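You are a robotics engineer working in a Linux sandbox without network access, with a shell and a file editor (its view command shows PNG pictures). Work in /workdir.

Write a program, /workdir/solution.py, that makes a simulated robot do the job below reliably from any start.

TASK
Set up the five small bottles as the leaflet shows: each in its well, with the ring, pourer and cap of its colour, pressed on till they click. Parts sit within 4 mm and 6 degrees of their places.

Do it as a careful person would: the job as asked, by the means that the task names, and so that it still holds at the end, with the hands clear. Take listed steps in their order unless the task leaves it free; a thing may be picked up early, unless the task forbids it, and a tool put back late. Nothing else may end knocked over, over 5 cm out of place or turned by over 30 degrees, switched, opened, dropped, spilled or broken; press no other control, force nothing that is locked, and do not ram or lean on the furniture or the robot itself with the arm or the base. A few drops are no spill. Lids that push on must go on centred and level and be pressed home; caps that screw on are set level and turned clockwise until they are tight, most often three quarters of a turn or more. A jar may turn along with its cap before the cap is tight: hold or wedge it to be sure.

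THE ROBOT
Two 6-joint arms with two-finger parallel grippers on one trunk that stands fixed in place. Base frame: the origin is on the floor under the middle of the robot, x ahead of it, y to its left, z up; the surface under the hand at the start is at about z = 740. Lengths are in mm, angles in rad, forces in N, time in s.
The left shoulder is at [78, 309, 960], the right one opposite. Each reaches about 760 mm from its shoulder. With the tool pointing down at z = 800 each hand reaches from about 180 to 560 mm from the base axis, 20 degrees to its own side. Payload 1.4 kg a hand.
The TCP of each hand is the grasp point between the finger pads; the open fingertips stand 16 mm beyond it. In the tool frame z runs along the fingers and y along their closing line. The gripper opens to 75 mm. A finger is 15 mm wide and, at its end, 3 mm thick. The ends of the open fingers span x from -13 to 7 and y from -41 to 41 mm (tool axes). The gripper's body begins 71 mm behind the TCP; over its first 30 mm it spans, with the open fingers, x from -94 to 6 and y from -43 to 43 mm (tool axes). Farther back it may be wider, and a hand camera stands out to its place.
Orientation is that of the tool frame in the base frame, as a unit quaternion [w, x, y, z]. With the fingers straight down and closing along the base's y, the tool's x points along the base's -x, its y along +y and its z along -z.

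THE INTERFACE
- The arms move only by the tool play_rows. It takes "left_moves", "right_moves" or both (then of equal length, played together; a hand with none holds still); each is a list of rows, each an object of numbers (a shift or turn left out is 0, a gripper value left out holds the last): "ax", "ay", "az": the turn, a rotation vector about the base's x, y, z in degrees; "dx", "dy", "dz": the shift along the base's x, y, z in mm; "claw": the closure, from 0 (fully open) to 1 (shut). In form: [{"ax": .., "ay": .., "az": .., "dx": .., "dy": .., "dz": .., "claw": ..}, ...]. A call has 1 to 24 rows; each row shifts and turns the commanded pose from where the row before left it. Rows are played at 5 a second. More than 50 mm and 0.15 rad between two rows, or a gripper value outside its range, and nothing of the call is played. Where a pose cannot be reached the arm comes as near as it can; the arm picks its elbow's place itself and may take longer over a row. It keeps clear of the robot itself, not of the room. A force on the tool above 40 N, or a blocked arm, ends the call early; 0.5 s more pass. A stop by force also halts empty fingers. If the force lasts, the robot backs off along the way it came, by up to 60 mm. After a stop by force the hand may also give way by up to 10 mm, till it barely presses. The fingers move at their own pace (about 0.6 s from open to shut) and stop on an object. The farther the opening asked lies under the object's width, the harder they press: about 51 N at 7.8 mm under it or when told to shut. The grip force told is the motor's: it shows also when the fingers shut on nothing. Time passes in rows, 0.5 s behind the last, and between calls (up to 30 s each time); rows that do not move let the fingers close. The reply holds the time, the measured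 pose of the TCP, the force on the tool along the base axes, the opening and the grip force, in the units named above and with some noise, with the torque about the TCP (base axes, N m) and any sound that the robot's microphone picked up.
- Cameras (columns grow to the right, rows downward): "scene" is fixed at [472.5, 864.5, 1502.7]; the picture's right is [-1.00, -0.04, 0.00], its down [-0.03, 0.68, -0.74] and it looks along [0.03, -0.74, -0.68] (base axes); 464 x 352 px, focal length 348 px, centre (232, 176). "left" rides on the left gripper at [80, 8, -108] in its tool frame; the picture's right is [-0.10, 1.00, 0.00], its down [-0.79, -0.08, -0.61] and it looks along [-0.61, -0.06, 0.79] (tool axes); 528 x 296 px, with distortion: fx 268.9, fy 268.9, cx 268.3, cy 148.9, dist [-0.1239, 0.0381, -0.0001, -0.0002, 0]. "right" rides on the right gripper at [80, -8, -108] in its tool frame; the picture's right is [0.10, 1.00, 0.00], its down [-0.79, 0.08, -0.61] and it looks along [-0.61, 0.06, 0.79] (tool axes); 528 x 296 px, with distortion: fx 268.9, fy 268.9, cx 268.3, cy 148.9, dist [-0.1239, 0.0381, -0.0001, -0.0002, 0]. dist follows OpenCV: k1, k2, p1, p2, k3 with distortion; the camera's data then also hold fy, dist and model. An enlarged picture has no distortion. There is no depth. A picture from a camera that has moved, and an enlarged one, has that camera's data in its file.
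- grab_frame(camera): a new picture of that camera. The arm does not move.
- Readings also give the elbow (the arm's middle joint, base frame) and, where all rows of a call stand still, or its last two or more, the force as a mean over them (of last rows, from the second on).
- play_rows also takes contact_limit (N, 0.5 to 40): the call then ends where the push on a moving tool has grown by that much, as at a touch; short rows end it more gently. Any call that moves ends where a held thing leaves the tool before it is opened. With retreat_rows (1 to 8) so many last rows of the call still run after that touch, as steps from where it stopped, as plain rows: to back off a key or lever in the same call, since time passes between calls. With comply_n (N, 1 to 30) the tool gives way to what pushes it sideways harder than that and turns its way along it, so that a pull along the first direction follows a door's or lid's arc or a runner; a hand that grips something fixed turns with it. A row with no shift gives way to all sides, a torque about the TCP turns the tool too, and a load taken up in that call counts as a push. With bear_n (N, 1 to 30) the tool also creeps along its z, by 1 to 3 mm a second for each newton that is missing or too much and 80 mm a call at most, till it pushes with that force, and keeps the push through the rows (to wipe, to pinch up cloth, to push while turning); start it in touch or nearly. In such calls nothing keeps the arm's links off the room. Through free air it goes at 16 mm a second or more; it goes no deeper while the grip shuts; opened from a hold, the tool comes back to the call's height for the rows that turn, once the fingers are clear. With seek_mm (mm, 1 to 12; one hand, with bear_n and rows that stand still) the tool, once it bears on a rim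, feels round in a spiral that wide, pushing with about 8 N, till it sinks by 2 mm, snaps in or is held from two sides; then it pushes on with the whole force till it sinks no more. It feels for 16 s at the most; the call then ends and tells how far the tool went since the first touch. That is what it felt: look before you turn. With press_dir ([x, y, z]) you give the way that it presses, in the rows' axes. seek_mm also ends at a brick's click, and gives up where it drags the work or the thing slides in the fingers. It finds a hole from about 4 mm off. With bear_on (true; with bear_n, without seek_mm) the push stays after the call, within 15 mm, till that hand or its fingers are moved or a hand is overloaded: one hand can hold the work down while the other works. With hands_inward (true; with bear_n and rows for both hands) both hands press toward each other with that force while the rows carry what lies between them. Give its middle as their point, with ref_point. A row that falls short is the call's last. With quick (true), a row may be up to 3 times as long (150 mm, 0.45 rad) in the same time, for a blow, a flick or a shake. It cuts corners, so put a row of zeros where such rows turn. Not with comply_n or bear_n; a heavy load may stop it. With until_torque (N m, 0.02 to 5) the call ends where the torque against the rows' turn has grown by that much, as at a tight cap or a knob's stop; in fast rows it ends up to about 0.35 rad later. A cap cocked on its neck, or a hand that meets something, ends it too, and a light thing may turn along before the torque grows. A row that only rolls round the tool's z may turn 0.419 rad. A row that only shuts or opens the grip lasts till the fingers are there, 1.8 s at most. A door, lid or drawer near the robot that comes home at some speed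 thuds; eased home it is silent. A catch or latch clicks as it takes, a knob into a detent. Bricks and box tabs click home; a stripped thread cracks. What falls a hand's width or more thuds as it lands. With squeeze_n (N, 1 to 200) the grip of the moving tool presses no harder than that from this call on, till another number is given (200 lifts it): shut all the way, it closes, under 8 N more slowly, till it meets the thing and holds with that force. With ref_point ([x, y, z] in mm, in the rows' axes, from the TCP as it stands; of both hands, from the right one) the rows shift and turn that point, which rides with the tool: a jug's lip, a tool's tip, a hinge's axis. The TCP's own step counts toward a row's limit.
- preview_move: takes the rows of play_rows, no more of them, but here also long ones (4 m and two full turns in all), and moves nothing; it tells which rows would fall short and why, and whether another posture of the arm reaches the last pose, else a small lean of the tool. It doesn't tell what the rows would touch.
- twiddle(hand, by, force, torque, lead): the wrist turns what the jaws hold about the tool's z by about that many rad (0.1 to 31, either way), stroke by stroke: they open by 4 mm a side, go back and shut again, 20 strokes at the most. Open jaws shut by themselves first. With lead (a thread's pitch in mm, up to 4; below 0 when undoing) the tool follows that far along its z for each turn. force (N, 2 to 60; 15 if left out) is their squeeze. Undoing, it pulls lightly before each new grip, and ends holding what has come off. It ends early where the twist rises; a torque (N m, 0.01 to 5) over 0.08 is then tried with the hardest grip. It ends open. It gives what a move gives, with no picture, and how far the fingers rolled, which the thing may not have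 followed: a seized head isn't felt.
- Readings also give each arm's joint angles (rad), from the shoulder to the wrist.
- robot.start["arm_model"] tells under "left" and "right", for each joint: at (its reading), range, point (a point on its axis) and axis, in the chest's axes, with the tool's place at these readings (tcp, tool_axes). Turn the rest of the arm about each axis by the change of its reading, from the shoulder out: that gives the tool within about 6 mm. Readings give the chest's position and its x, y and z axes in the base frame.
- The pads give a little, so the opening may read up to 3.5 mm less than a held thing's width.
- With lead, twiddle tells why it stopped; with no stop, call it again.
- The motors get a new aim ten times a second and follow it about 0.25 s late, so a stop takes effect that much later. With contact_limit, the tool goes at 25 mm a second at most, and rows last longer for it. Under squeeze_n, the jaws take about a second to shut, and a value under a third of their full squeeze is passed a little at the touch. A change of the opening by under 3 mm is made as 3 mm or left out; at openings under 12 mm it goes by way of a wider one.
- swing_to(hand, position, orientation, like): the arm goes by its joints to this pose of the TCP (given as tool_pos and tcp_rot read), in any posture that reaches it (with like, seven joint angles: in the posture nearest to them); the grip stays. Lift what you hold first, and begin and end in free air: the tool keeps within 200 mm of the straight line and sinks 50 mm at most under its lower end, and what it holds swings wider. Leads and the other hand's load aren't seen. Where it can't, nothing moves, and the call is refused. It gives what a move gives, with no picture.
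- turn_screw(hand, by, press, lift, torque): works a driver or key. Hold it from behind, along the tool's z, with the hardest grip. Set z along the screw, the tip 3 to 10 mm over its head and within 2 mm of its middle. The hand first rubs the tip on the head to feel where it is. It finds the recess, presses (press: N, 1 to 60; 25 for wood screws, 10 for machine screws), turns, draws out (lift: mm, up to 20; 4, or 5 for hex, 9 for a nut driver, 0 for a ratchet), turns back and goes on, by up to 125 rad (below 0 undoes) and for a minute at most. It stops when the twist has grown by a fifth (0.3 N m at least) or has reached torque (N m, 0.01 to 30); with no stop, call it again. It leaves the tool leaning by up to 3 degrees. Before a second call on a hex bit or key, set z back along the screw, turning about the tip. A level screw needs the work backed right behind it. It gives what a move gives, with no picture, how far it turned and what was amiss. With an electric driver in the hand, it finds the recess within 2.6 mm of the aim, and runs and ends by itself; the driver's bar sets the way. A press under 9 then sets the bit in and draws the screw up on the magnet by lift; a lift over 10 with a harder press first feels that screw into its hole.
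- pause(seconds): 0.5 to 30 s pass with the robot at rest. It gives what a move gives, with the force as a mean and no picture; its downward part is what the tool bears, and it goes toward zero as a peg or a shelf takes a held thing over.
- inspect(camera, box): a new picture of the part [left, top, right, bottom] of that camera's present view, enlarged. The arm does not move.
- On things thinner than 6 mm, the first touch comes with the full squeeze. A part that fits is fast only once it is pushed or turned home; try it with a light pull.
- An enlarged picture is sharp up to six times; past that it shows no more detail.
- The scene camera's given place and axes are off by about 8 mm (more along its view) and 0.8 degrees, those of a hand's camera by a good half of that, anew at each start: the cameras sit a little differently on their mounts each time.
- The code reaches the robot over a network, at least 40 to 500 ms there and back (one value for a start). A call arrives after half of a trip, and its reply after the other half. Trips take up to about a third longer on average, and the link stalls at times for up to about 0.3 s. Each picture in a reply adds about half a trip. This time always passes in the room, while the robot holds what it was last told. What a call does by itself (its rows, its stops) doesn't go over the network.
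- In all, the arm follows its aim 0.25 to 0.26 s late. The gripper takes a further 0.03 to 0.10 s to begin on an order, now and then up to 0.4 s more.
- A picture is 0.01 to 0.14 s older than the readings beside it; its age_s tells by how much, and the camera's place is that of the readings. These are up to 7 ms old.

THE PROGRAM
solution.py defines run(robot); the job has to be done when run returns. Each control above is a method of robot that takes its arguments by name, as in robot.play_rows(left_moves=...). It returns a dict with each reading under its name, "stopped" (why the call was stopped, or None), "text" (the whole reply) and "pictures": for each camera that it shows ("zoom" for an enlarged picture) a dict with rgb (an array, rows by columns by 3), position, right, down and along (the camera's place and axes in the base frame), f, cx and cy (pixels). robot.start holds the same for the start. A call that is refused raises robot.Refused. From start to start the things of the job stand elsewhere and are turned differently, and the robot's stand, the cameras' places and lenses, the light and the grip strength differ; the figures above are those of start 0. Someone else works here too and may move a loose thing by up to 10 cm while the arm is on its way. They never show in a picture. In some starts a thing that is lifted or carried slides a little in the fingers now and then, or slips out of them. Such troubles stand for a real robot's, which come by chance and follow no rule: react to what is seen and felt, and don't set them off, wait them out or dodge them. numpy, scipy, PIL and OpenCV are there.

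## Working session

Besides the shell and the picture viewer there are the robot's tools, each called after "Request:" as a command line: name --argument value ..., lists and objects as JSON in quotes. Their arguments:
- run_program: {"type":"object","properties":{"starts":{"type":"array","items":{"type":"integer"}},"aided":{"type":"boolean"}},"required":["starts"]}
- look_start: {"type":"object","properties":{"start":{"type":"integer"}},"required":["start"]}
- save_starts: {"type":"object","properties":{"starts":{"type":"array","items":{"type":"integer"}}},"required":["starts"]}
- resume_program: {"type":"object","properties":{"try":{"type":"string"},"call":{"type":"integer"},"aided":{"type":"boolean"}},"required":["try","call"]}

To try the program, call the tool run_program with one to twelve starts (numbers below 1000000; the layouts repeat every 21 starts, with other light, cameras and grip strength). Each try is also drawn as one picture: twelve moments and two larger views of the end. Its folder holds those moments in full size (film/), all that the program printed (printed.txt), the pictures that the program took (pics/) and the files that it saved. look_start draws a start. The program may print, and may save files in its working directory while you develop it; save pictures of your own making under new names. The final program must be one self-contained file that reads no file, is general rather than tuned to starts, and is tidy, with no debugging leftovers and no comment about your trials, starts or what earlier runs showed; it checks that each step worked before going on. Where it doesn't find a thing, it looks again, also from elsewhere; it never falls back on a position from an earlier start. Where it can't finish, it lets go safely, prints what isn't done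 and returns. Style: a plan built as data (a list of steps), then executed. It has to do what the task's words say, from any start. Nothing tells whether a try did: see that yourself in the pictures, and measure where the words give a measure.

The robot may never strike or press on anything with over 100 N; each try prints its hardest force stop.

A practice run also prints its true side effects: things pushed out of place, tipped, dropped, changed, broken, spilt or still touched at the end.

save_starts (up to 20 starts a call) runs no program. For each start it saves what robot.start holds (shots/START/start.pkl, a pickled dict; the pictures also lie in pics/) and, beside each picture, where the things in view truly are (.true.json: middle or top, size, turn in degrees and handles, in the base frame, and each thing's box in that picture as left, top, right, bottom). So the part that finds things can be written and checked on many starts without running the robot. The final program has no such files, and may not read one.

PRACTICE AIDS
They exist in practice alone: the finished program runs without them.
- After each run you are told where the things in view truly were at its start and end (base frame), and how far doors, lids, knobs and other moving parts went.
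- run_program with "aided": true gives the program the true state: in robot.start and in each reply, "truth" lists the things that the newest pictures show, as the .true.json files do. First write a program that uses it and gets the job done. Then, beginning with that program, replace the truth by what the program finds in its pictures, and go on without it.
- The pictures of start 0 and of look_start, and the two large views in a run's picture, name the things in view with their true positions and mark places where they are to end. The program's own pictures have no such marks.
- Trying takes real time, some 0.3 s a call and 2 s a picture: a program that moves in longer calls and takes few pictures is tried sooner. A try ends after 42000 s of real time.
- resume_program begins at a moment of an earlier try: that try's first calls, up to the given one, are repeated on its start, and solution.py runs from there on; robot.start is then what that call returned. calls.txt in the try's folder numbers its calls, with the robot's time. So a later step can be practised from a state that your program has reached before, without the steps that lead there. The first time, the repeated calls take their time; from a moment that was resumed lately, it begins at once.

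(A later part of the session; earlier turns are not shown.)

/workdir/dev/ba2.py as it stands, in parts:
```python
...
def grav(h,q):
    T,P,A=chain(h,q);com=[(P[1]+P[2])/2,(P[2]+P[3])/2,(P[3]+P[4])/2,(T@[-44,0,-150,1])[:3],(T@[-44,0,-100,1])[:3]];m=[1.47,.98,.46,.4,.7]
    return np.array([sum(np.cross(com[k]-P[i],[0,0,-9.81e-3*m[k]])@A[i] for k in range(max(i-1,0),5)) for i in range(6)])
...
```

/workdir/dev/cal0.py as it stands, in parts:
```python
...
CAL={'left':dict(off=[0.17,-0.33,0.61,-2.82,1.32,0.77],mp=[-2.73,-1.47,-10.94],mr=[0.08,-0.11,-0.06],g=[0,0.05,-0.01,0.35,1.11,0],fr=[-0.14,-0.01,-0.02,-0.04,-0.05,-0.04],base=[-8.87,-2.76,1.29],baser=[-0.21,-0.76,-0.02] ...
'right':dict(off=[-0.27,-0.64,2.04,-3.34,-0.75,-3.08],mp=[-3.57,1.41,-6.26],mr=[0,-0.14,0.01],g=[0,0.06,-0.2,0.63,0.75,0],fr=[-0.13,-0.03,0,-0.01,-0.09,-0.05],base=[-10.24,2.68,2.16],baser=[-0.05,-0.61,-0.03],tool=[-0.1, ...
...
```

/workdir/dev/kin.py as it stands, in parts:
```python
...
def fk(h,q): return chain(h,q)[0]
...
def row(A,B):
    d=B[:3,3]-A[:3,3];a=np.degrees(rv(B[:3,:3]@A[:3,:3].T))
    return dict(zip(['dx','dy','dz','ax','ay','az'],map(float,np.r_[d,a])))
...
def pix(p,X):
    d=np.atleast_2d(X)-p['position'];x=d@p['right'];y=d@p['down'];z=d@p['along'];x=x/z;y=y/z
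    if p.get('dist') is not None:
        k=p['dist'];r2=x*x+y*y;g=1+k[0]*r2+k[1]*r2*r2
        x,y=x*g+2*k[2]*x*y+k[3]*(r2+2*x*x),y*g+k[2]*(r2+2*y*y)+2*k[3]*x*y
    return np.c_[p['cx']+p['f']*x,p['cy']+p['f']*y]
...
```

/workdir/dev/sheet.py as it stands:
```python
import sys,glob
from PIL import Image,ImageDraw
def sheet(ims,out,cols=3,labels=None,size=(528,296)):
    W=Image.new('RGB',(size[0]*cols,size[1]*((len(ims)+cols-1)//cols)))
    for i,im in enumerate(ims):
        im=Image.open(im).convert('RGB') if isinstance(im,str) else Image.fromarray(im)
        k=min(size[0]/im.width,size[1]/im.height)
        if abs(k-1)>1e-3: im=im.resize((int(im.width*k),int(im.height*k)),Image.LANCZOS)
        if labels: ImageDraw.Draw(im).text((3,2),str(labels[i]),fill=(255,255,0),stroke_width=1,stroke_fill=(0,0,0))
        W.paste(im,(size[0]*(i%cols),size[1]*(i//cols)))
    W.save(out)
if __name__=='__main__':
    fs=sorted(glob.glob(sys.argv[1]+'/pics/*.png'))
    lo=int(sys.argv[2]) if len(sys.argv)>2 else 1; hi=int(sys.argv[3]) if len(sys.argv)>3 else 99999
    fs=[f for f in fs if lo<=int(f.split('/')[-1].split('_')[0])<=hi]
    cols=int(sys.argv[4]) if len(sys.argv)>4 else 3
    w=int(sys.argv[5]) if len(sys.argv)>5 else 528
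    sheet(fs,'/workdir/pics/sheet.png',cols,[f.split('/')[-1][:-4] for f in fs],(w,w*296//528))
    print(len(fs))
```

```bash
cd /workdir
mkdir -p src && cat > src/a_geometry.py <<'E'
"""Sets up five small bottles in their rack, each with the ring, pourer and cap of its colour."""
import os

os.environ.setdefault('OMP_NUM_THREADS', '1')
os.environ.setdefault('OPENBLAS_NUM_THREADS', '1')

import itertools
from dataclasses import dataclass, field

import cv2
import numpy as np
from scipy import ndimage
from scipy.spatial.transform import Rotation

# ---------------------------------------------------------------- geometry (mm, rad, N)

DEG = np.pi / 180
UP = np.array([0.0, 0.0, 1.0])
TABLE = 740.0


class Trouble(Exception):
    """An attempt did not work out; the step may be tried again."""


def norm(v):
    return float(np.linalg.norm(v))


def unit(v):
    return np.asarray(v, float) / (norm(v) + 1e-12)


def rot(vector):
    return cv2.Rodrigues(np.asarray(vector, float))[0]


def rotvec(matrix):
    return Rotation.from_matrix(matrix).as_rotvec()


def rot_x(a):
    c, s = np.cos(a), np.sin(a)
    return np.array([[1, 0, 0], [0, c, -s], [0, s, c]])


def rot_y(a):
    c, s = np.cos(a), np.sin(a)
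    return np.array([[c, 0, s], [0, 1, 0], [-s, 0, c]])


def rot_z(a):
    c, s = np.cos(a), np.sin(a)
    return np.array([[c, -s, 0], [s, c, 0], [0, 0, 1]])


def pose(rotation, position):
    frame = np.eye(4)
    frame[:3, :3], frame[:3, 3] = rotation, position
    return frame


def inverse(frame):
    return pose(frame[:3, :3].T, -frame[:3, :3].T @ frame[:3, 3])


def apply(frame, points):
    return np.asarray(points, float) @ frame[:3, :3].T + frame[:3, 3]


def shifted(frame, shift):
    return pose(frame[:3, :3], frame[:3, 3] + shift)


def between(a, b, share):
    turn = rot(rotvec(b[:3, :3] @ a[:3, :3].T) * share)
    return pose(turn @ a[:3, :3], a[:3, 3] + (b[:3, 3] - a[:3, 3]) * share)


def angle(a, b):
    return float(np.arccos(np.clip(unit(a) @ unit(b), -1, 1)))


def turn_onto(a, b):
    """The smallest rotation that takes direction a to direction b."""
    return rot(unit(np.cross(a, b)) * angle(a, b))


def heading(v):
    return float(np.arctan2(v[1], v[0]))


def level(azimuth):
    return np.array([np.cos(azimuth), np.sin(azimuth), 0.0])


def wrap(a):
    return (a + np.pi) % (2 * np.pi) - np.pi


def tool_axes(azimuth, tilt, roll=0.0):
    """Fingers down, then tilted towards the azimuth, then rolled about their own length."""
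    return rot_z(azimuth) @ rot_y(-tilt) @ np.diag([-1.0, 1.0, -1.0]) @ rot_z(roll)
E
cat > src/b_arm.py <<'E'
# ---------------------------------------------------------------- the arms

SIDES = {'left': 1, 'right': -1}
JOINT_MIN = np.array([-2.583, -1.535, 0.35, -1.535, 0.035, -2.059])
JOINT_MAX = np.array([3.019, 2.059, 3.054, 1.535, 3.106, 2.059])
STIFFNESS = np.array([80e3, 80e3, 80e3, 10e3, 10e3, 10e3])      # N mm / rad
LINK_WEIGHTS = np.array([14.4, 9.6, 4.5, 3.9, 6.9])
FULL_GAP = 75.0


def arm_foot(side):
    return np.array([60.0, 300.0 * side, 919.1])


def chain(side, q):
    """The tool's frame, and a point on each joint's axis with that axis, as designed."""
    r1 = rot_z(-side * q[0])
    r2 = r1 @ rot_y(q[1])
    r3 = r1 @ rot_y(q[1] + q[2] - np.pi / 2)
    r4 = r1 @ rot_y(q[1] + q[2] + q[3] - np.pi / 2)
    r5 = r4 @ rot_z(side * (q[4] - np.pi / 2))
    r6 = r5 @ rot_x(-side * q[5])
    points = np.cumsum([arm_foot(side), r1 @ (20, 0, 40.9), r2[:, 2] * 264, r3 @ (245, 0, 60),
                        r4[:, 0] * 74, (0, 0, 0)], axis=0)
    axes = np.array([-side * UP, r1[:, 1], r1[:, 1], r1[:, 1], side * r4[:, 2], -side * r5[:, 0]])
    return pose(r6[:, ::-1] * (-1, 1, 1), points[4] + r6 @ (166.3, 0, -44)), points, axes


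def jacobian(side, q, point=(0, 0, 0)):
    """Motion of a point of the tool (rows 0-2) and the tool's turn (rows 3-5) for each joint."""
    tool, points, axes = chain(side, q)
    return np.vstack([np.cross(axes, apply(tool, point) - points).T, axes.T])


def own_weight_torque(side, q):
    tool, points, axes = chain(side, q)
    centres = np.vstack([(points[1:4] + points[2:5]) / 2, apply(tool, [(-44, 0, -150), (-44, 0, -100)])])
    arms = centres[None] - points[:, None]
    torque = (arms[..., 0] * axes[:, 1:2] - arms[..., 1] * axes[:, :1]) * LINK_WEIGHTS
    return np.triu(torque, -1).sum(axis=1)


def joints_for(side, tool):
    """Inverse of chain() with the elbow up; None beyond reach."""
    wrist = apply(tool, (-44, 0, -166.3)) - (60, 300 * side, 960)
    azimuth = heading(wrist)
    local = rot_z(-azimuth) @ tool[:3, :3]
    yaw = np.arcsin(np.clip(local[1, 2], -1, 1))
    pitch = np.arctan2(-local[2, 2], local[0, 2])
    rest = (rot_y(pitch) @ rot_z(yaw)).T @ local
    out = np.hypot(wrist[0], wrist[1]) - 20 - 74 * np.cos(pitch)
    high = wrist[2] + 74 * np.sin(pitch)
    upper, fore = 264.0, np.hypot(245, 60)
    cosine = (out ** 2 + high ** 2 - upper ** 2 - fore ** 2) / (2 * upper * fore)
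    if abs(cosine) > 1:
        return None
    bend = np.arccos(cosine)
    shoulder = np.arctan2(out, high) - np.arctan2(fore * np.sin(bend), upper + fore * np.cos(bend))
    elbow = bend + np.arctan2(60, 245)
    return np.array([-side * azimuth, shoulder, elbow, pitch - shoulder - elbow + np.pi / 2,
                     np.pi / 2 + side * yaw, -side * np.arctan2(rest[2, 1], rest[1, 1])])


class Build:
    """How one arm and its camera differ from the design; the numbers are fitted to pictures."""
    ZEROS, GIVE, BASE, MOUNT = slice(0, 6), slice(6, 10), slice(10, 16), slice(16, 22)
    USUAL = np.r_[np.zeros(6), np.array([0.05, 0.0, 0.4, 1.0]) * DEG / 1e3, np.zeros(12)]
    SPREAD = np.r_[np.array([0.5, 1, 1.5, 3, 3, 3]) * DEG, np.array([0.03, 0.1, 0.3, 0.4]) * DEG / 1e3,
                   [6, 6, 3], np.array([0.5, 1, 0.3]) * DEG, [3, 3, 6], np.array([0.3, 0.3, 0.3]) * DEG]

    def __init__(self, side, mount, numbers=None):
        self.side, self.design_mount = side, mount
        self.numbers = self.USUAL.copy() if numbers is None else numbers
        base, shift = self.numbers[self.BASE], self.numbers[self.MOUNT]
        turn = rot(base[3:])
        self.base = pose(turn, arm_foot(side) + base[:3] - turn @ arm_foot(side))
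        self.mount = mount @ pose(rot(shift[3:]), shift[:3])

    def tool(self, q, torque=0.0):
        """Where the tool truly is at these readings, under an extra torque on the joints."""
        give = np.r_[0, self.numbers[self.GIVE], 0] * (own_weight_torque(self.side, q) + torque)
        return self.base @ chain(self.side, q + self.numbers[self.ZEROS] + give)[0]


class Arm:
    """One arm, driven joint by joint so that friction and load can be allowed for."""

    def __init__(self, robot, name):
        self.robot, self.name, self.side = robot, name, SIDES[name]
        self.weight, self.weight_at = 0.0, np.zeros(3)
        self.lag_error = np.zeros((2, 6))
        self.sounds = ''
        self.read(robot.start)
        self.aim = chain(self.side, self.q)[0]
        self.build = Build(self.side, inverse(self.aim) @ camera_frame(robot.start['pictures'][name]))

    def read(self, reply):
        """Takes over a reply's readings; the joint angles are refined by the finer tool reading."""
        q = np.delete(np.array(reply[self.name + '_joint angles'], float), 2)
        w, x, y, z = reply[self.name + '_tcp_rot']
        tool = chain(self.side, q)[0]
        off = np.r_[reply[self.name + '_tool_pos'] - tool[:3, 3],
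                    rotvec(Rotation.from_quat([x, y, z, w]).as_matrix() @ tool[:3, :3].T)]
        trust = np.repeat([1 / 0.08, 1 / 0.001], 3)
        slopes = jacobian(self.side, q) * trust[:, None]
        self.q = q + np.linalg.solve(slopes.T @ slopes + np.eye(6) / 0.0006 ** 2, slopes.T @ (off * trust))
        self.gap = float(reply[self.name + '_finger_gap'])
        self.force = np.array(reply[self.name + '_ft_force'], float)

    def load_torque(self, q):
        return -self.weight * jacobian(self.side, q, self.weight_at)[2] if self.weight else np.zeros(6)

    def tool_at(self, q):
        return self.build.tool(q, self.load_torque(q))

    @property
    def tool(self):
        return self.tool_at(self.q)

    def solve(self, tool, margin=0.05):
        """The readings at which the tool is truly at this pose; None if they are out of range."""
        design = tool
        for _ in range(4):
            q = joints_for(self.side, design)
            if q is None:
                return None
            design = design @ inverse(self.tool_at(q)) @ tool
        q = joints_for(self.side, design)
        return q if q is not None and np.all((q > JOINT_MIN + margin) & (q < JOINT_MAX - margin)) else None

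    def lags(self, q):
        """How far each command must lead its joint to move it backwards (row 0) or forwards (row 1)."""
        load = self.load_torque(q)
        torque = np.abs(own_weight_torque(self.side, q) + load) / 1e3
        friction = (np.array([0.3, 0.15, 0.35, 0.35, 0.38, 0.35]) + np.array([0, 0.085, 0.06, 0.08, 0.08, 0]) * torque) * DEG
        return np.array([-friction, friction]) - load / STIFFNESS + self.lag_error

    def command(self, q, direction=0.0):
        """The command that rests the joints at q, or drags them there in the given directions."""
        back, forward = self.lags(q)
        return q + (back + forward) / 2 + direction * (forward - back) / 2

    def send(self, commands, closure=None, **options):
        rows = []
        for q in commands:
            goal = chain(self.side, np.clip(q, JOINT_MIN - 0.05 * np.eye(6)[2], JOINT_MAX))[0]
            shift, turn = goal[:3, 3] - self.aim[:3, 3], rotvec(goal[:3, :3] @ self.aim[:3, :3].T)
            count = int(max(norm(shift) / 48, norm(turn) / 0.145)) + 1
            step = np.r_[shift, turn / DEG] / count
            rows += [dict(zip(('dx', 'dy', 'dz', 'ax', 'ay', 'az'), map(float, step))) for _ in range(count)]
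            self.aim = goal
        if closure is not None:
            rows[0]['claw'] = float(closure)
        for first in range(0, len(rows), 24):
            reply = self.robot.play_rows(**{self.name + '_moves': rows[first:first + 24]}, **options)
            self.read(reply)
            self.reply = reply
            if reply['stopped']:
                self.aim = chain(self.side, self.q)[0]
                raise Trouble(f"the {self.name} arm was stopped: {reply['stopped']}")

    def follow(self, path, speed=40.0, learn=True, **options):
        """Runs through a list of joint vectors, with soft ends, at about so many mm a row."""
        path = np.array([self.q] + list(path))
        tools = [chain(self.side, q)[0] for q in path]
        lengths = np.cumsum([0] + [max(norm(b[:3, 3] - a[:3, 3]), 330 * norm(rotvec(b[:3, :3] @ a[:3, :3].T)),
                                       300 * np.abs(qb - qa).max(), 1e-6)
                                   for a, b, qa, qb in zip(tools, tools[1:], path, path[1:])])
        for count in itertools.count(1):
            steps = np.minimum(np.minimum(np.arange(1, count + 1), np.arange(count, 0, -1)) / 3, 1)
            if steps.sum() * speed >= lengths[-1]:
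                break
        marks = np.cumsum(steps) / steps.sum() * lengths[-1]
        stops = np.array([np.interp(marks, lengths, joint) for joint in path.T]).T
        direction, anchor, commands = np.zeros(6), path[0], []
        for q in stops:
            moves = np.abs(q - anchor) > 0.1 * DEG
            direction, anchor = np.where(moves, np.sign(q - anchor), direction), np.where(moves, q, anchor)
            commands.append(self.command(q, direction))
        self.send(commands, **options)
        if learn:
            miss = np.clip(path[-1] - self.q, -DEG / 2, DEG / 2)
            for joint in np.flatnonzero((np.abs(path[-1] - path[max(0, len(path) - 4)]) > DEG) & (direction != 0)):
                self.lag_error[int(direction[joint] > 0), joint] += 0.25 * miss[joint]

    def straight(self, goal, start=None):
        """Joint vectors along a straight line to a tool pose; None if it leaves the arm's range."""
        start = self.tool if start is None else start
        count = int(max(norm(goal[:3, 3] - start[:3, 3]) / 15, norm(rotvec(goal[:3, :3] @ start[:3, :3].T)) / 0.08)) + 1
        path = [self.solve(between(start, goal, k / count), 0.01) for k in range(1, count + 1)]
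        return None if any(q is None for q in path) else path

    def line(self, goal, speed=20.0, **options):
        path = self.straight(goal)
        if path is None:
            raise Trouble(f'the {self.name} arm cannot go straight there')
        self.follow(path, speed, **options)

    def nudge(self, change):
        """Moves only the joints named by a small change; friction holds the others exactly."""
        self.send([self.command(self.q + change, np.sign(change))])

    def trim(self, error, tolerance, point=(0, 0, 0)):
        """One fine step against a small position error, made with the shoulder and the wrist alone."""
        slopes = jacobian(self.side, self.q, point)[:3, [1, 3, 4]]
        steps = np.linalg.solve(slopes.T @ slopes + 30 ** 2 * np.eye(3), slopes.T @ error)
        effect = np.abs(steps) * np.linalg.norm(slopes, axis=0)
        change = np.zeros(6)
        change[[1, 3, 4]] = np.where(effect >= min(0.6 * tolerance, effect.max()), steps, 0)
        self.nudge(change)

    def settle(self, goal, tolerance=1.2, tries=6):
        """Brings the TCP to within the tolerance of a pose that it is already near."""
        for _ in range(tries):
            tool = self.tool
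            error = goal[:3, 3] - tool[:3, 3]
            askew = norm(rotvec(goal[:3, :3] @ tool[:3, :3].T)) > 2 * DEG
            if norm(error) < tolerance and not askew:
                return True
            if norm(error) > 5 or askew:
                self.line(goal, learn=False)
            else:
                self.trim(error, tolerance)
        return False

    def set_gap(self, gap, **options):
        self.send([self.command(self.q)], closure=np.clip(1 - gap / FULL_GAP, 0, 1), **options)

    def push(self, q, force, point=(0, 0, 0), rows=2):
        """Holds posture q against a resistance, with a force at a point of the tool and no other."""
        start = joints_for(self.side, self.aim)
        goal = self.command(q) + jacobian(self.side, q, point)[:3].T @ force / STIFFNESS
        self.send([start + (goal - start) * k / rows for k in range(1, rows + 1)])


def camera_frame(picture):
    u, _, v = np.linalg.svd(np.array([picture['right'], picture['down'], picture['along']], float).T)
    return pose(u @ v, picture['position'])
E
cat > build.py <<'E'
import glob,sys
src='\n\n'.join(open(f).read() for f in sorted(glob.glob('/workdir/src/*.py')))
open('/workdir/dev/core.py','w').write(src)
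if 'final' in sys.argv: open('/workdir/solution.py','w').write(src)
E
cat > dev/exp2.py <<'E'
import sys;sys.path.insert(0,'/workdir/dev')
from core import *
import pickle
from cal0 import CAL,pix
np.set_printoptions(precision=2,suppress=True,linewidth=200)
class X(Arm):
    log=[]
    def __init__(s,robot,name):
        super().__init__(robot,name);c=CAL[name]
        s.build=Build(s.side,s.build.design_mount,np.r_[np.radians(c['off']),np.radians(c['g'][1:5])/1e3,c['base'],np.radians(c['baser']),c['mp'],np.radians(c['mr'])])
    def az(s,p): return heading(np.array(p)-arm_foot(s.side))
    def to(s,T,**k):
        q=s.solve(T);assert q is not None,T
        s.follow([q],**k)
    def say(s,tag):
        T=s.tool;r=s.reply;extra=[l for l in r['text'].split('\n') if not l.startswith(('left_','right_','chest','time_s','left joints','right joints'))]
        print(tag,'t',r['time_s'],'p',T[:3,3],'tilt %.1f'%(angle(T[:3,2],-UP)/DEG),'dq',(joints_for(s.side,s.aim)-s.q)/DEG,'F',s.force,'gap',s.gap,extra or '')
    def snap(s,tag,P=None,w=200,cam=None,names=()):
        cam=cam or s.name
        if P is None: r=s.robot.grab_frame(camera=cam)
        else:
            if cam=='scene': p=s.robot.start['pictures']['scene']
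            else:
                C=s.tool@s.build.mount;p=dict(s.robot.start['pictures'][cam],position=C[:3,3],right=C[:3,0],down=C[:3,1],along=C[:3,2])
            u,v=pix(p,np.array(P,float))[0];H,W=p['rgb'].shape[:2];hh=w*H/W;u=np.clip(u,w/2,W-w/2);v=np.clip(v,hh/2,H-hh/2)
            r=s.robot.inspect(camera=cam,box=[int(u-w/2),int(v-hh/2),int(u+w/2),int(v+hh/2)])
        p=list(r['pictures'].values())[0];T={t['name']:t for t in r.get('truth') or []}
        s.log.append(dict(tag=tag,h=s.name,cam=cam,pic=p,q=s.q.copy(),gap=s.gap,tool=s.tool,truth=T))
        out=[]
        for n in names:
            t=[t for k,t in T.items() if n in k];out.append(np.array(t[0]['centre']) if t else None)
            if t: print('   truth',tag,t[0]['name'],t[0]['centre'],'tilt',t[0]['tilt'],t[0]['foot_top_z'])
        return out
    def save(s): pickle.dump(s.log,open('log.pkl','wb'))
    def drop(s,dz,rows=4):
        d=np.zeros(6);d[1]=dz/abs(jacobian(s.side,s.q)[2,1]);q=s.q.copy()
        s.send([s.command(q+d*k/rows,np.sign(d)) for k in range(0,rows+1)])
def up(T,d): return shifted(T,UP*d)
def back(T,d): return shifted(T,-T[:3,2]*d)
E
cat > solution.py <<'E'
import sys;sys.path.insert(0,'/workdir/dev')
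from exp2 import *
def run(robot):
    L=X(robot,'left')
    try: go(L)
    finally: L.save()
def go(L):
    B=np.array([584,357,740.]);W=np.array([563.3,12.5,745.5]);tilt=50*DEG
    G=pose(tool_axes(L.az(B),tilt),B+[0,0,148])
    L.to(up(back(G,40),40));L.line(G);L.say('near');L.settle(G);L.say('at bottle')
    L.set_gap(0);L.say('closed');G=L.tool;inh=inverse(G)@pose(np.eye(3),B)
    L.weight=3.5;L.weight_at=apply(inh,[0,0,65])
    L.line(up(G,170));L.say('lifted');L.snap('c',B+[0,0,250],120,cam='scene',names=['cordial']);print(apply(L.tool@inh,[0,0,77]))
    a=L.az(W);lean=rot(np.cross(UP,level(a))*6*DEG);turn=rot_z(a-L.az(B))
    P=pose(turn,W)@inverse(inh);P1=pose(lean@turn,W+[0,0,30]-2*level(a))@inverse(inh)
    L.to(up(P,165));L.line(P1);L.say('near');L.settle(P1);L.say('above');L.snap('d',W+[0,0,80],120,cam='scene',names=['cordial']);print(apply(L.tool@inh,[0,0,77]))
    L.line(up(P1,-16),speed=6,learn=False);L.say('down');L.snap('d',W+[0,0,80],120,cam='scene',names=['cordial'])
    L.line(up(P,6),speed=8,learn=False);L.say('upright')
    L.weight=0;L.line(up(P,-3),speed=8,learn=False);L.say('seat');print(P[:3,3])
    L.snap('e',W+[0,0,80],120,cam='scene',names=['cordial'])
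    L.set_gap(50);L.say('open');L.line(up(back(P,40),40));Bc,=L.snap('f',W+[0,0,80],120,cam='scene',names=['cordial'])
    tilt=40*DEG
    B=np.array([443,374,740.]);G=pose(tool_axes(L.az(B),tilt),B+[0,0,18.5]-2*level(L.az(B)))
    L.to(up(back(P,80),100));L.to(up(G,220));L.line(up(G,30));L.settle(up(G,30),2);L.line(G,speed=10);L.say('near');L.settle(G);L.say('at ring')
    L.set_gap(0);L.say('closed');L.line(up(G,220))
    P=pose(tool_axes(L.az(W),tilt),np.r_[Bc[:2],899.5+6+18.5]-2*level(L.az(W)))
    L.to(up(P,40));L.line(P);L.say('near');L.settle(P);L.say('above')
    for i in range(8):
        r,b=L.snap('i',L.tool[:3,3],400,names=['green neck','cordial']);e=(b if b is not None else Bc)+[0,0,77+8+6]-r
        if norm(e[:2])<.5 and abs(e[2])<4: break
        L.trim(e,1.)
    for i in range(3): L.drop(5);L.say('drop')
    L.snap('k',L.tool[:3,3],400,names=['green neck','cordial'])
    L.line(up(L.tool,-20),speed=5,learn=False);L.say('down');L.snap('k',L.tool[:3,3],400,names=['green neck','cordial'])
    for F in [3,6,9,12,15,18,22,26,30]:
        L.push(L.q,-F*UP,(0,0,12));L.say('push%d'%F)
        if 'click' in L.reply['text']: break
    L.snap('k',L.tool[:3,3],400,names=['green neck','cordial'])
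    L.push(L.q,0*UP);L.say('relax');L.set_gap(55);L.line(up(back(L.tool,40),40));L.snap('m',W+[0,0,150],78,cam='scene',names=['cordial','green neck'])
E
python3 build.py && python3 - <<'E'
import sys;sys.path.insert(0,'/workdir/dev')
from exp2 import *
import kin,ba2,time
q=np.array([.3,.5,1.2,.4,1.3,.6])
for h,s in SIDES.items():
    print(np.abs(chain(s,q)[0]-kin.fk(h,q)).max(),own_weight_torque(s,q)/1e3,ba2.grav(h,q),joints_for(s,chain(s,q)[0]))
t=time.time()
for i in range(1000): chain(1,q)
print(time.time()-t)
E
```

```text
1.1368683772161603e-13 [ 0.   10.37  6.31  1.27  0.07 -0.  ] [ 0.   10.37  6.31  1.27  0.07 -0.  ] [0.3 0.5 1.2 0.4 1.3 0.6]
1.1368683772161603e-13 [ 0.   10.37  6.31  1.27  0.07 -0.  ] [ 0.   10.37  6.31  1.27  0.07 -0.  ] [0.3 0.5 1.2 0.4 1.3 0.6]
0.03866720199584961
```

Request:
run_program --starts '[0]' --aided true

```text
start 0: the program crashed; ended at 73 s after 61 calls; force stops 0; side effects: pr ring cordial is still touched; picture: runs/016_start0/film.png
truly, at the start (base frame, mm): small vodka bottle middle [493.0, -267.0, 817.0], turned 54.0 degrees; orange neck ring middle [729.0, 266.0, 748.0], turned 53.0 degrees; small schnapps bottle middle [478.0, 210.0, 817.0], turned 88.0 degrees; red neck ring middle [790.0, 394.0, 748.0], turned -34.0 degrees; small puree bottle middle [563.0, -225.0, 817.0], turned 180.0 degrees; purple neck ring middle [382.0, 52.0, 748.0], turned -104.0 degrees; small cordial bottle middle [584.0, 357.0, 817.0], turned 92.0 degrees; green neck ring middle [443.0, 374.0, 748.0], turned -179.0 degrees; small syrup bottle middle [551.0, 459.0, 817.0], turned -14.0 degrees; blue neck ring middle [436.0, 114.0, 748.0], turned -150.0 degrees; orange pourer middle [269.0, -133.0, 752.0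], turned 102.0 degrees; orange dust cap middle [728.0, 338.0, 749.0], turned 66.0 degrees; red pourer middle [337.0, -302.0, 753.0], turned 111.0 degrees; red dust cap middle [490.0, 65.0, 749.0], turned 176.0 degrees; purple pourer middle [499.0, -152.0, 753.0], turned -172.0 degrees; purple dust cap middle [452.0, 491.0, 749.0], turned 74.0 degrees
truly, at the end (base frame, mm): small vodka bottle middle [493.0, -267.0, 817.0], turned 54.0 degrees; orange neck ring middle [729.0, 266.0, 748.0], turned 53.0 degrees; small schnapps bottle middle [478.0, 210.0, 817.0], turned 88.0 degrees; red neck ring middle [790.0, 394.0, 748.0], turned -34.0 degrees; small puree bottle middle [563.0, -225.0, 817.0], turned 180.0 degrees; purple neck ring middle [382.0, 52.0, 748.0], turned -104.0 degrees; small cordial bottle middle [563.0, 12.0, 823.0], turned 56.0 degrees; green neck ring middle [565.0, 12.0, 881.0], turned 141.0 degrees; small syrup bottle middle [551.0, 459.0, 817.0], turned -14.0 degrees; blue neck ring middle [436.0, 114.0, 748.0], turned -150.0 degrees; orange pourer middle [269.0, -133.0, 752.0], turned 102.0 degrees; orange dust cap middle [728.0, 338.0, 749.0], turned 66.0 degrees; red pourer middle [337.0, -302.0, 753.0], turned 111.0 degrees; red dust cap middle [490.0, 65.0, 749.0], turned 176.0 degrees; purple pourer middle [499.0, -152.0, 753.0], turned -172.0 degrees; purple dust cap middle [452.0, 491.0, 749.0], turned 74.0 degrees
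  1.5  0.2] gap 36.5 
drop t 60.1 p [561.07  13.89 914.05] tilt 39.5 dq [-0.    0.83 -0.23  0.01  0.02 -0.  ] F [-2.1 -0.2 -0.6] gap 36.5 
drop t 61.7 p [561.08  14.21 908.18] tilt 39.0 dq [ 0.03  0.8  -0.1   0.02  0.07  0.04] F [-1.3 -0.1 -0.1] gap 36.5 
   truth k green neck ring [561.0, 14.0, 896.0] tilt 1 [888.0, 905.0]
   truth k small cordial bottle [562.0, 13.0, 823.0] tilt 0 [746.0, 900.0]
down t 63.8 p [563.35  12.85 891.58] tilt 39.6 dq [-0.01  0.91  0.87 -0.5   0.04 -0.08] F [ 1.2 -0.8  3.6] gap 36.5 
   truth k green neck ring [563.0, 12.0, 880.0] tilt 0 [872.0, 888.0]
   truth k small cordial bottle [562.0, 13.0, 823.0] tilt 0 [746.0, 900.0]
push3 t 64.8 p [562.88  13.06 891.37] tilt 39.6 dq [-0.01  1.2   0.36  2.14  0.12  0.09] F [-0.9  0.5  3.1] gap 36.5 
push6 t 65.9 p [562.83  14.45 890.55] tilt 39.4 dq [0.11 2.27 1.35 3.91 0.15 0.03] F [-1.9  1.   6.4] gap 36.5 
push9 t 67.0 p [562.3   14.71 889.63] tilt 39.2 dq [-0.01  3.37  2.34  5.72  0.22  0.1 ] F [-3.9  1.3  7.8] gap 36.5 
push12 t 67.9 p [561.67  15.16 889.09] tilt 39.0 dq [-0.03  4.72  2.91  7.8   0.13 -0.  ] F [-0.8  0.8 10.1] gap 36.5 
push15 t 69.1 p [560.49  16.32 887.49] tilt 38.5 dq [0.08 5.82 3.76 9.46 0.41 0.02] F [-3.6  2.5 13.7] gap 36.5 
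push18 t 70.0 p [559.73  16.83 886.32] tilt 38.4 dq [-0.07  7.14  4.25 11.7   0.12  0.06] F [-0.5  0.1 18.7] gap 36.5 
push22 t 71.0 p [558.63  18.14 883.77] tilt 37.8 dq [ 0.05  8.47  5.6  13.74  0.33  0.01] F [-2.7 -0.2 21.2] gap 36.5 
push26 t 72.0 p [557.17  18.86 877.75] tilt 37.2 dq [-0.01  9.87  6.12 16.59  0.4  -0.03] F [-0.4  1.3 24.8] gap 36.5 
Traceback (most recent call last):
  File "solution.py", line 5, in run
    try: go(L)
         ~~^^^
  File "solution.py", line 36, in go
    L.push(L.q,-F*UP,(0,0,12));L.say('push%d'%F)
    ~~~~~~^^^^^^^^^^^^^^^^^^^^
  File "/workdir/dev/core.py", line 338, in push
    self.send([start + (goal - start) * k / rows for k in range(1, rows + 1)])
    ~~~~~~~~~^^^^^^^^^^^^^^^^^^^^^^^^^^^^^^^^^^^^^^^^^^^^^^^^^^^^^^^^^^^^^^^^^
  File "/workdir/dev/core.py", line 265, in send
    raise Trouble(f"the {self.name} arm was stopped: {reply['stopped']}")
core.Trouble: the left arm was stopped: stopped in row 2 (left hand): the arm was blocked; the commanded pose is now the measured one
```

```bash
cd /workdir && d=$(ls -d runs/* | tail -1); cut -c1-230 $d/printed.txt; python3 dev/sheet.py $d 1 999 4 400
```

```text
near t 4.7 p [583.35 357.99 887.7 ] tilt 49.6 dq [ 0.12  0.89 -0.33 -1.25  0.43  0.12] F [-0.8  0.4  0.2] gap 75.1 
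at bottle t 7.0 p [583.62 356.74 887.95] tilt 49.6 dq [-0.02 -0.06  0.07 -0.23 -0.31  0.02] F [-0.6 -0.3 -0.1] gap 75.1 
closed t 8.3 p [583.55 356.93 888.05] tilt 49.6 dq [-0.01  0.01 -0.02 -0.08 -0.08  0.02] F [-0.1 -0.7 -0.4] gap 24.6 
lifted t 11.5 p [ 585.55  355.78 1054.16] tilt 49.0 dq [ 0.13 -1.07 -0.93 -2.87 -0.15 -0.  ] F [-5.8 -1.2 -6.6] gap 24.6 
   truth c small cordial bottle [585.0, 358.0, 984.0] tilt 1 [907.0, 1061.0]
[585.29 355.84 983.11]
near t 17.0 p [570.69   5.24 918.44] tilt 42.7 dq [ 0.14 -0.41 -0.57 -3.41  0.31  0.2 ] F [-3.   2.6 -4.8] gap 24.6 
above t 22.0 p [573.75   5.01 922.87] tilt 43.7 dq [-0.1  -2.72 -0.9  -2.49  0.21  0.04] F [ 5.3 -3.3 -3. ] gap 24.6 
   truth d small cordial bottle [567.0, 9.0, 851.0] tilt 6 [771.0, 930.0]
[567.86   8.42 852.15]
down t 23.7 p [575.18   6.68 906.06] tilt 43.8 dq [-0.23 -0.22 -0.79 -2.49 -0.37 -0.4 ] F [-0.8 -0.3 -2.6] gap 24.6 
   truth d small cordial bottle [568.0, 9.0, 836.0] tilt 6 [756.0, 915.0]
upright t 27.1 p [562.08  12.28 898.51] tilt 49.6 dq [-0.02 -2.68 -0.55 -3.55 -0.26 -0.11] F [ 3.9 -1.5 -3.6] gap 24.6 
seat t 28.5 p [561.29  13.43 894.03] tilt 49.4 dq [-0.02  1.34  0.65 -1.62 -0.03 -0.28] F [ 0.  -0.2  3. ] gap 24.6 
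[562.89  12.71 893.55]
   truth e small cordial bottle [561.0, 13.0, 823.0] tilt 0 [746.0, 900.0]
open t 29.9 p [560.83  13.71 893.99] tilt 49.2 dq [ 0.03 -0.15  0.2  -0.59  0.08  0.02] F [-1.9  0.8  0.3] gap 49.6 
   truth f small cordial bottle [562.0, 13.0, 823.0] tilt 0 [746.0, 900.0]
near t 41.2 p [441.65 372.61 759.14] tilt 40.0 dq [-0.2   0.64  0.4  -0.83 -0.29 -0.18] F [-1.1 -0.8  2.2] gap 49.6 
at ring t 42.8 p [441.3  373.05 758.67] tilt 40.0 dq [-0.02  0.59 -0.02 -0.09  0.02  0.01] F [1.2 0.3 2.1] gap 49.6 
closed t 44.1 p [441.37 373.49 758.77] tilt 40.0 dq [ 0.09 -0.14  0.   -0.14  0.07 -0.  ] F [ 0.2 -0.3 -0.5] gap 36.8 
near t 52.4 p [560.26  14.55 923.28] tilt 40.1 dq [-0.3  -1.06 -0.02 -0.3   0.13  0.11] F [ 5.  -2.9  0.1] gap 36.5 
above t 52.4 p [560.26  14.55 923.28] tilt 40.1 dq [-0.3  -1.06 -0.02 -0.3   0.13  0.11] F [ 5.  -2.9  0.1] gap 36.5 
   truth i green neck ring [560.0, 13.0, 910.0] tilt 0 [902.0, 918.0]
   truth i small cordial bottle [562.0, 13.0, 823.0] tilt 0 [746.0, 900.0]
   truth i green neck ring [561.0, 13.0, 913.0] tilt 0 [904.0, 921.0]
   truth i small cordial bottle [562.0, 13.0, 823.0] tilt 0 [746.0, 900.0]
   truth i green neck ring [562.0, 12.0, 913.0] tilt 1 [905.0, 922.0]
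   truth i small cordial bottle [562.0, 13.0, 823.0] tilt 0 [746.0, 900.0]
   truth i green neck ring [562.0, 14.0, 913.0] tilt 0 [905.0, 921.0]
   truth i small cordial bottle [562.0, 13.0, 823.0] tilt 0 [746.0, 900.0]
   truth i green neck ring [561.0, 13.0, 913.0] tilt 0 [905.0, 921.0]
   truth i small cordial bottle [562.0, 13.0, 823.0] tilt 0 [746.0, 900.0]
   truth i green neck ring [562.0, 13.0, 913.0] tilt 0 [905.0, 922.0]
   truth i small cordial bottle [562.0, 13.0, 823.0] tilt 0 [746.0, 900.0]
drop t 58.6 p [561.57  13.52 920.43] tilt 40.2 dq [ 0.14  0.93 -0.14  0.07  0.11  0.1 ] F [-2.   1.5  0.2] gap 36.5 
drop t 60.1 p [561.07  13.89 914.05] tilt 39.5 dq [-0.    0.83 -0.23  0.01  0.02 -0.  ] F [-2.1 -0.2 -0.6] gap 36.5 
drop t 61.7 p [561.08  14.21 908.18] tilt 39.0 dq [ 0.03  0.8  -0.1   0.02  0.07  0.04] F [-1.3 -0.1 -0.1] gap 36.5 
   truth k green neck ring [561.0, 14.0, 896.0] tilt 1 [888.0, 905.0]
   truth k small cordial bottle [562.0, 13.0, 823.0] tilt 0 [746.0, 900.0]
down t 63.8 p [563.35  12.85 891.58] tilt 39.6 dq [-0.01  0.91  0.87 -0.5   0.04 -0.08] F [ 1.2 -0.8  3.6] gap 36.5 
   truth k green neck ring [563.0, 12.0, 880.0] tilt 0 [872.0, 888.0]
   truth k small cordial bottle [562.0, 13.0, 823.0] tilt 0 [746.0, 900.0]
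push3 t 64.8 p [562.88  13.06 891.37] tilt 39.6 dq [-0.01  1.2   0.36  2.14  0.12  0.09] F [-0.9  0.5  3.1] gap 36.5 
push6 t 65.9 p [562.83  14.45 890.55] tilt 39.4 dq [0.11 2.27 1.35 3.91 0.15 0.03] F [-1.9  1.   6.4] gap 36.5 
push9 t 67.0 p [562.3   14.71 889.63] tilt 39.2 dq [-0.01  3.37  2.34  5.72  0.22  0.1 ] F [-3.9  1.3  7.8] gap 36.5 
push12 t 67.9 p [561.67  15.16 889.09] tilt 39.0 dq [-0.03  4.72  2.91  7.8   0.13 -0.  ] F [-0.8  0.8 10.1] gap 36.5 
push15 t 69.1 p [560.49  16.32 887.49] tilt 38.5 dq [0.08 5.82 3.76 9.46 0.41 0.02] F [-3.6  2.5 13.7] gap 36.5 
push18 t 70.0 p [559.73  16.83 886.32] tilt 38.4 dq [-0.07  7.14  4.25 11.7   0.12  0.06] F [-0.5  0.1 18.7] gap 36.5 
push22 t 71.0 p [558.63  18.14 883.77] tilt 37.8 dq [ 0.05  8.47  5.6  13.74  0.33  0.01] F [-2.7 -0.2 21.2] gap 36.5 
push26 t 72.0 p [557.17  18.86 877.75] tilt 37.2 dq [-0.01  9.87  6.12 16.59  0.4  -0.03] F [-0.4  1.3 24.8] gap 36.5 
Traceback (most recent call last):
  File "solution.py", line 5, in run
    try: go(L)
         ~~^^^
  File "solution.py", line 36, in go
    L.push(L.q,-F*UP,(0,0,12));L.say('push%d'%F)
    ~~~~~~^^^^^^^^^^^^^^^^^^^^
  File "/workdir/dev/core.py", line 338, in push
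    self.send([start + (goal - start) * k / rows for k in range(1, rows + 1)])
    ~~~~~~~~~^^^^^^^^^^^^^^^^^^^^^^^^^^^^^^^^^^^^^^^^^^^^^^^^^^^^^^^^^^^^^^^^^
  File "/workdir/dev/core.py", line 265, in send
    raise Trouble(f"the {self.name} arm was stopped: {reply['stopped']}")
core.Trouble: the left arm was stopped: stopped in row 2 (left hand): the arm was blocked; the commanded pose is now the measured one
13
```

View /workdir/pics/sheet.png

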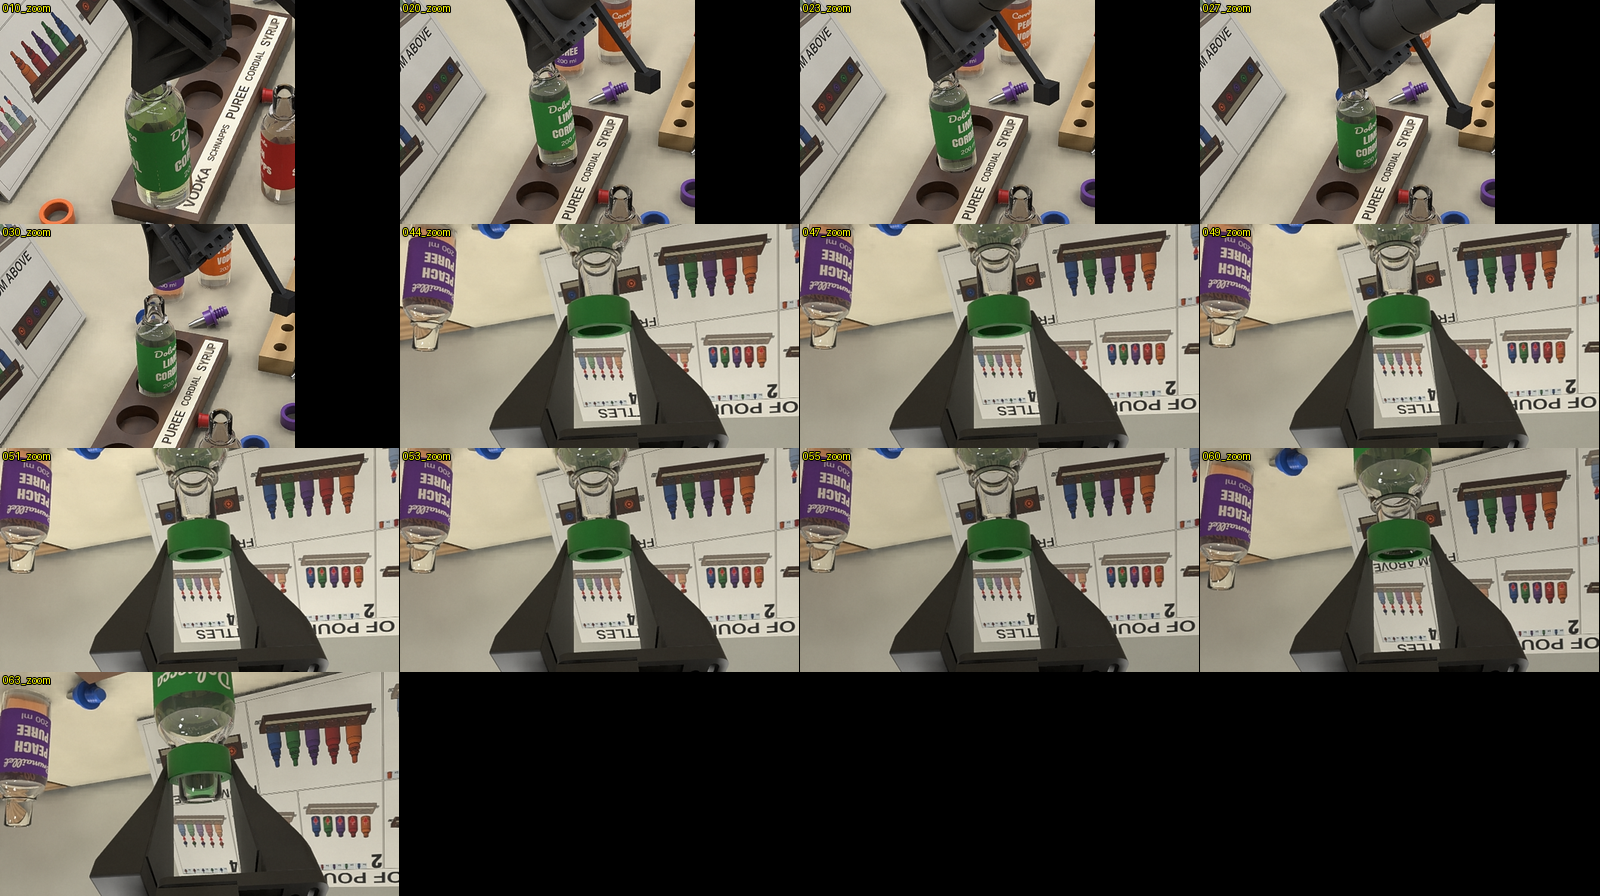

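View /workdir/runs/016_start0/film.png

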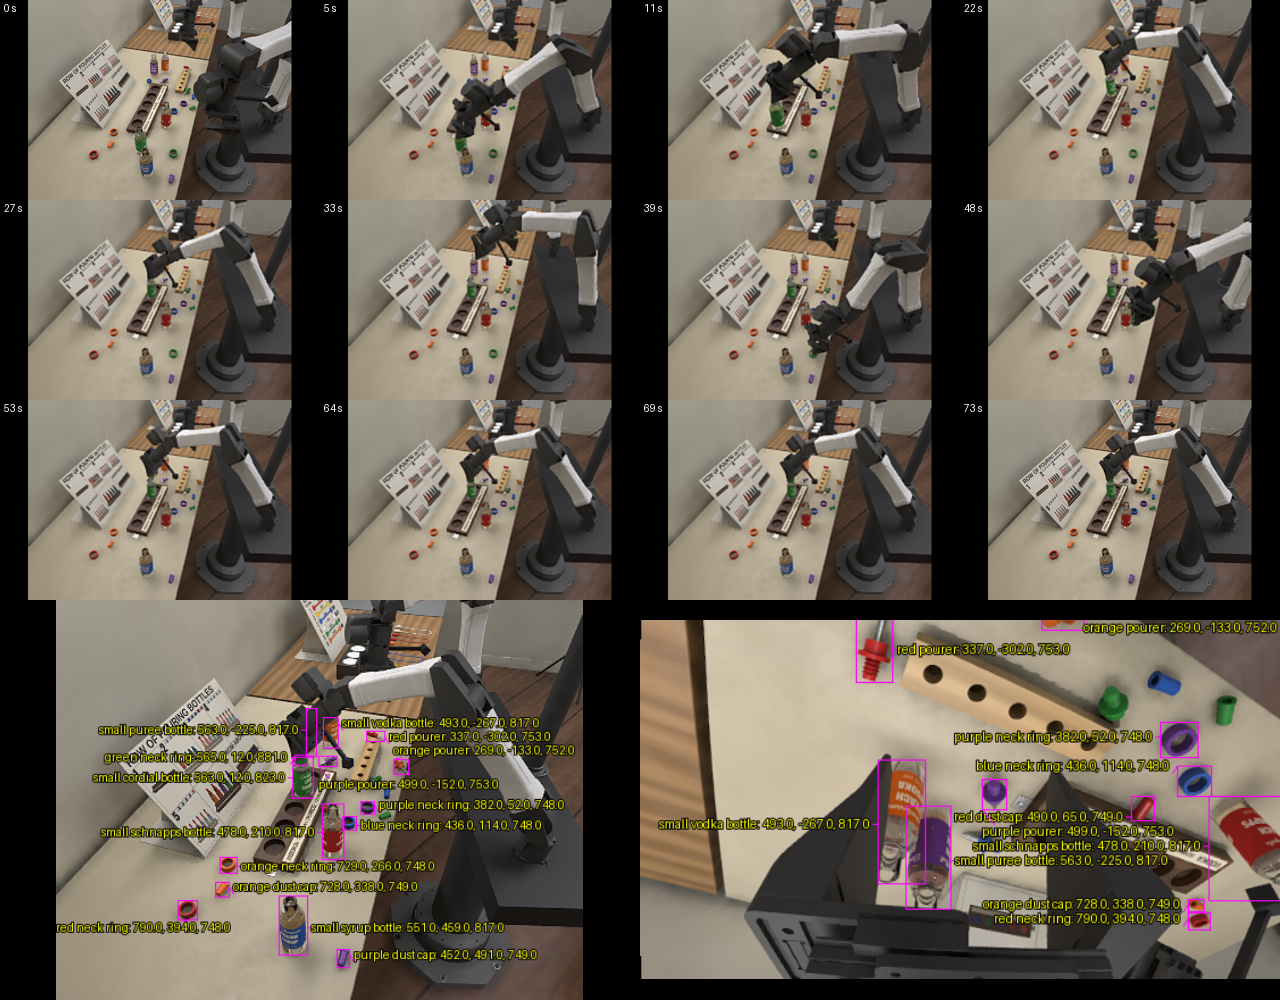

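```bash
cd /workdir
cat > solution.py <<'E'
import sys;sys.path.insert(0,'/workdir/dev')
from exp2 import *
def run(robot):
    L=X(robot,'left');R=X(robot,'right');L.reply=robot.start
    try: go(L,R)
    finally: L.save()
def go(L,R):
    W=np.array([563.3,12.5,745.5]);a=L.az(W)
    L.line(up(back(L.tool,10),0));L.set_gap(60);L.line(up(back(L.tool,40),60));L.snap('m',W+[0,0,150],78,cam='scene',names=['cordial','green neck'])
    L.to(pose(tool_axes(-15*DEG,25*DEG),[540,130,1000]))
    r=L.robot.inspect(camera='left',box=[100,30,428,215])
    L.to(pose(tool_axes(-55*DEG,10*DEG),[280,30,900]))
    L.snap('gp',[359,-49,755],130,names=['green pourer']);L.snap('gc',[340,120,750],130,names=['green dust'])
    L.to(pose(tool_axes(-35*DEG,0*DEG),[280,150,880]))
    L.snap('gc',[340,120,750],130,names=['green dust'])
    R.snap('gp',[359,-49,755],130,names=['green pourer']);R.snap('gc',[340,120,750],100,names=['green dust'])
E
```

```text
(no output)
```

```bash
cd /workdir && tail -16 runs/016_start0/calls.txt
```

```text
46 57.0 s inspect
47 58.6 s play_rows
48 60.1 s play_rows
49 61.7 s play_rows
50 61.8 s inspect
51 63.8 s play_rows
52 63.8 s inspect
53 64.8 s play_rows
54 65.9 s play_rows
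55 67.0 s play_rows
56 67.9 s play_rows
57 69.1 s play_rows
58 70.0 s play_rows
59 71.0 s play_rows
60 72.0 s play_rows
61 73.5 s play_rows
```

```bash
cd /workdir && python3 - <<'E'
s=open('dev/exp2.py').read()
s=s.replace("""    def __init__(s,robot,name):
        super().__init__(robot,name);c=CAL[name]
""","""    def __init__(s,robot,name,dq=None):
        now=robot.start;s.start=robot.start=pickle.load(open('/workdir/shots/0/start.pkl','rb'))
        super().__init__(robot,name);c=CAL[name];robot.start=now;s.read(now);s.reply=now
        s.aim=chain(s.side,s.q+(0 if dq is None else np.radians(dq)))[0]
""").replace("s.robot.start['pictures']","s.start['pictures']")
open('dev/exp2.py','w').write(s)
s=open('solution.py').read()
s=s.replace("L=X(robot,'left');R=X(robot,'right');L.reply=robot.start","L=X(robot,'left',[-0.01,0.91,0.87,-0.5,0.04,-0.08]);R=X(robot,'right')").replace("L.line(up(back(L.tool,10),0));","")
open('solution.py','w').write(s)
E
```

```text
(no output)
```

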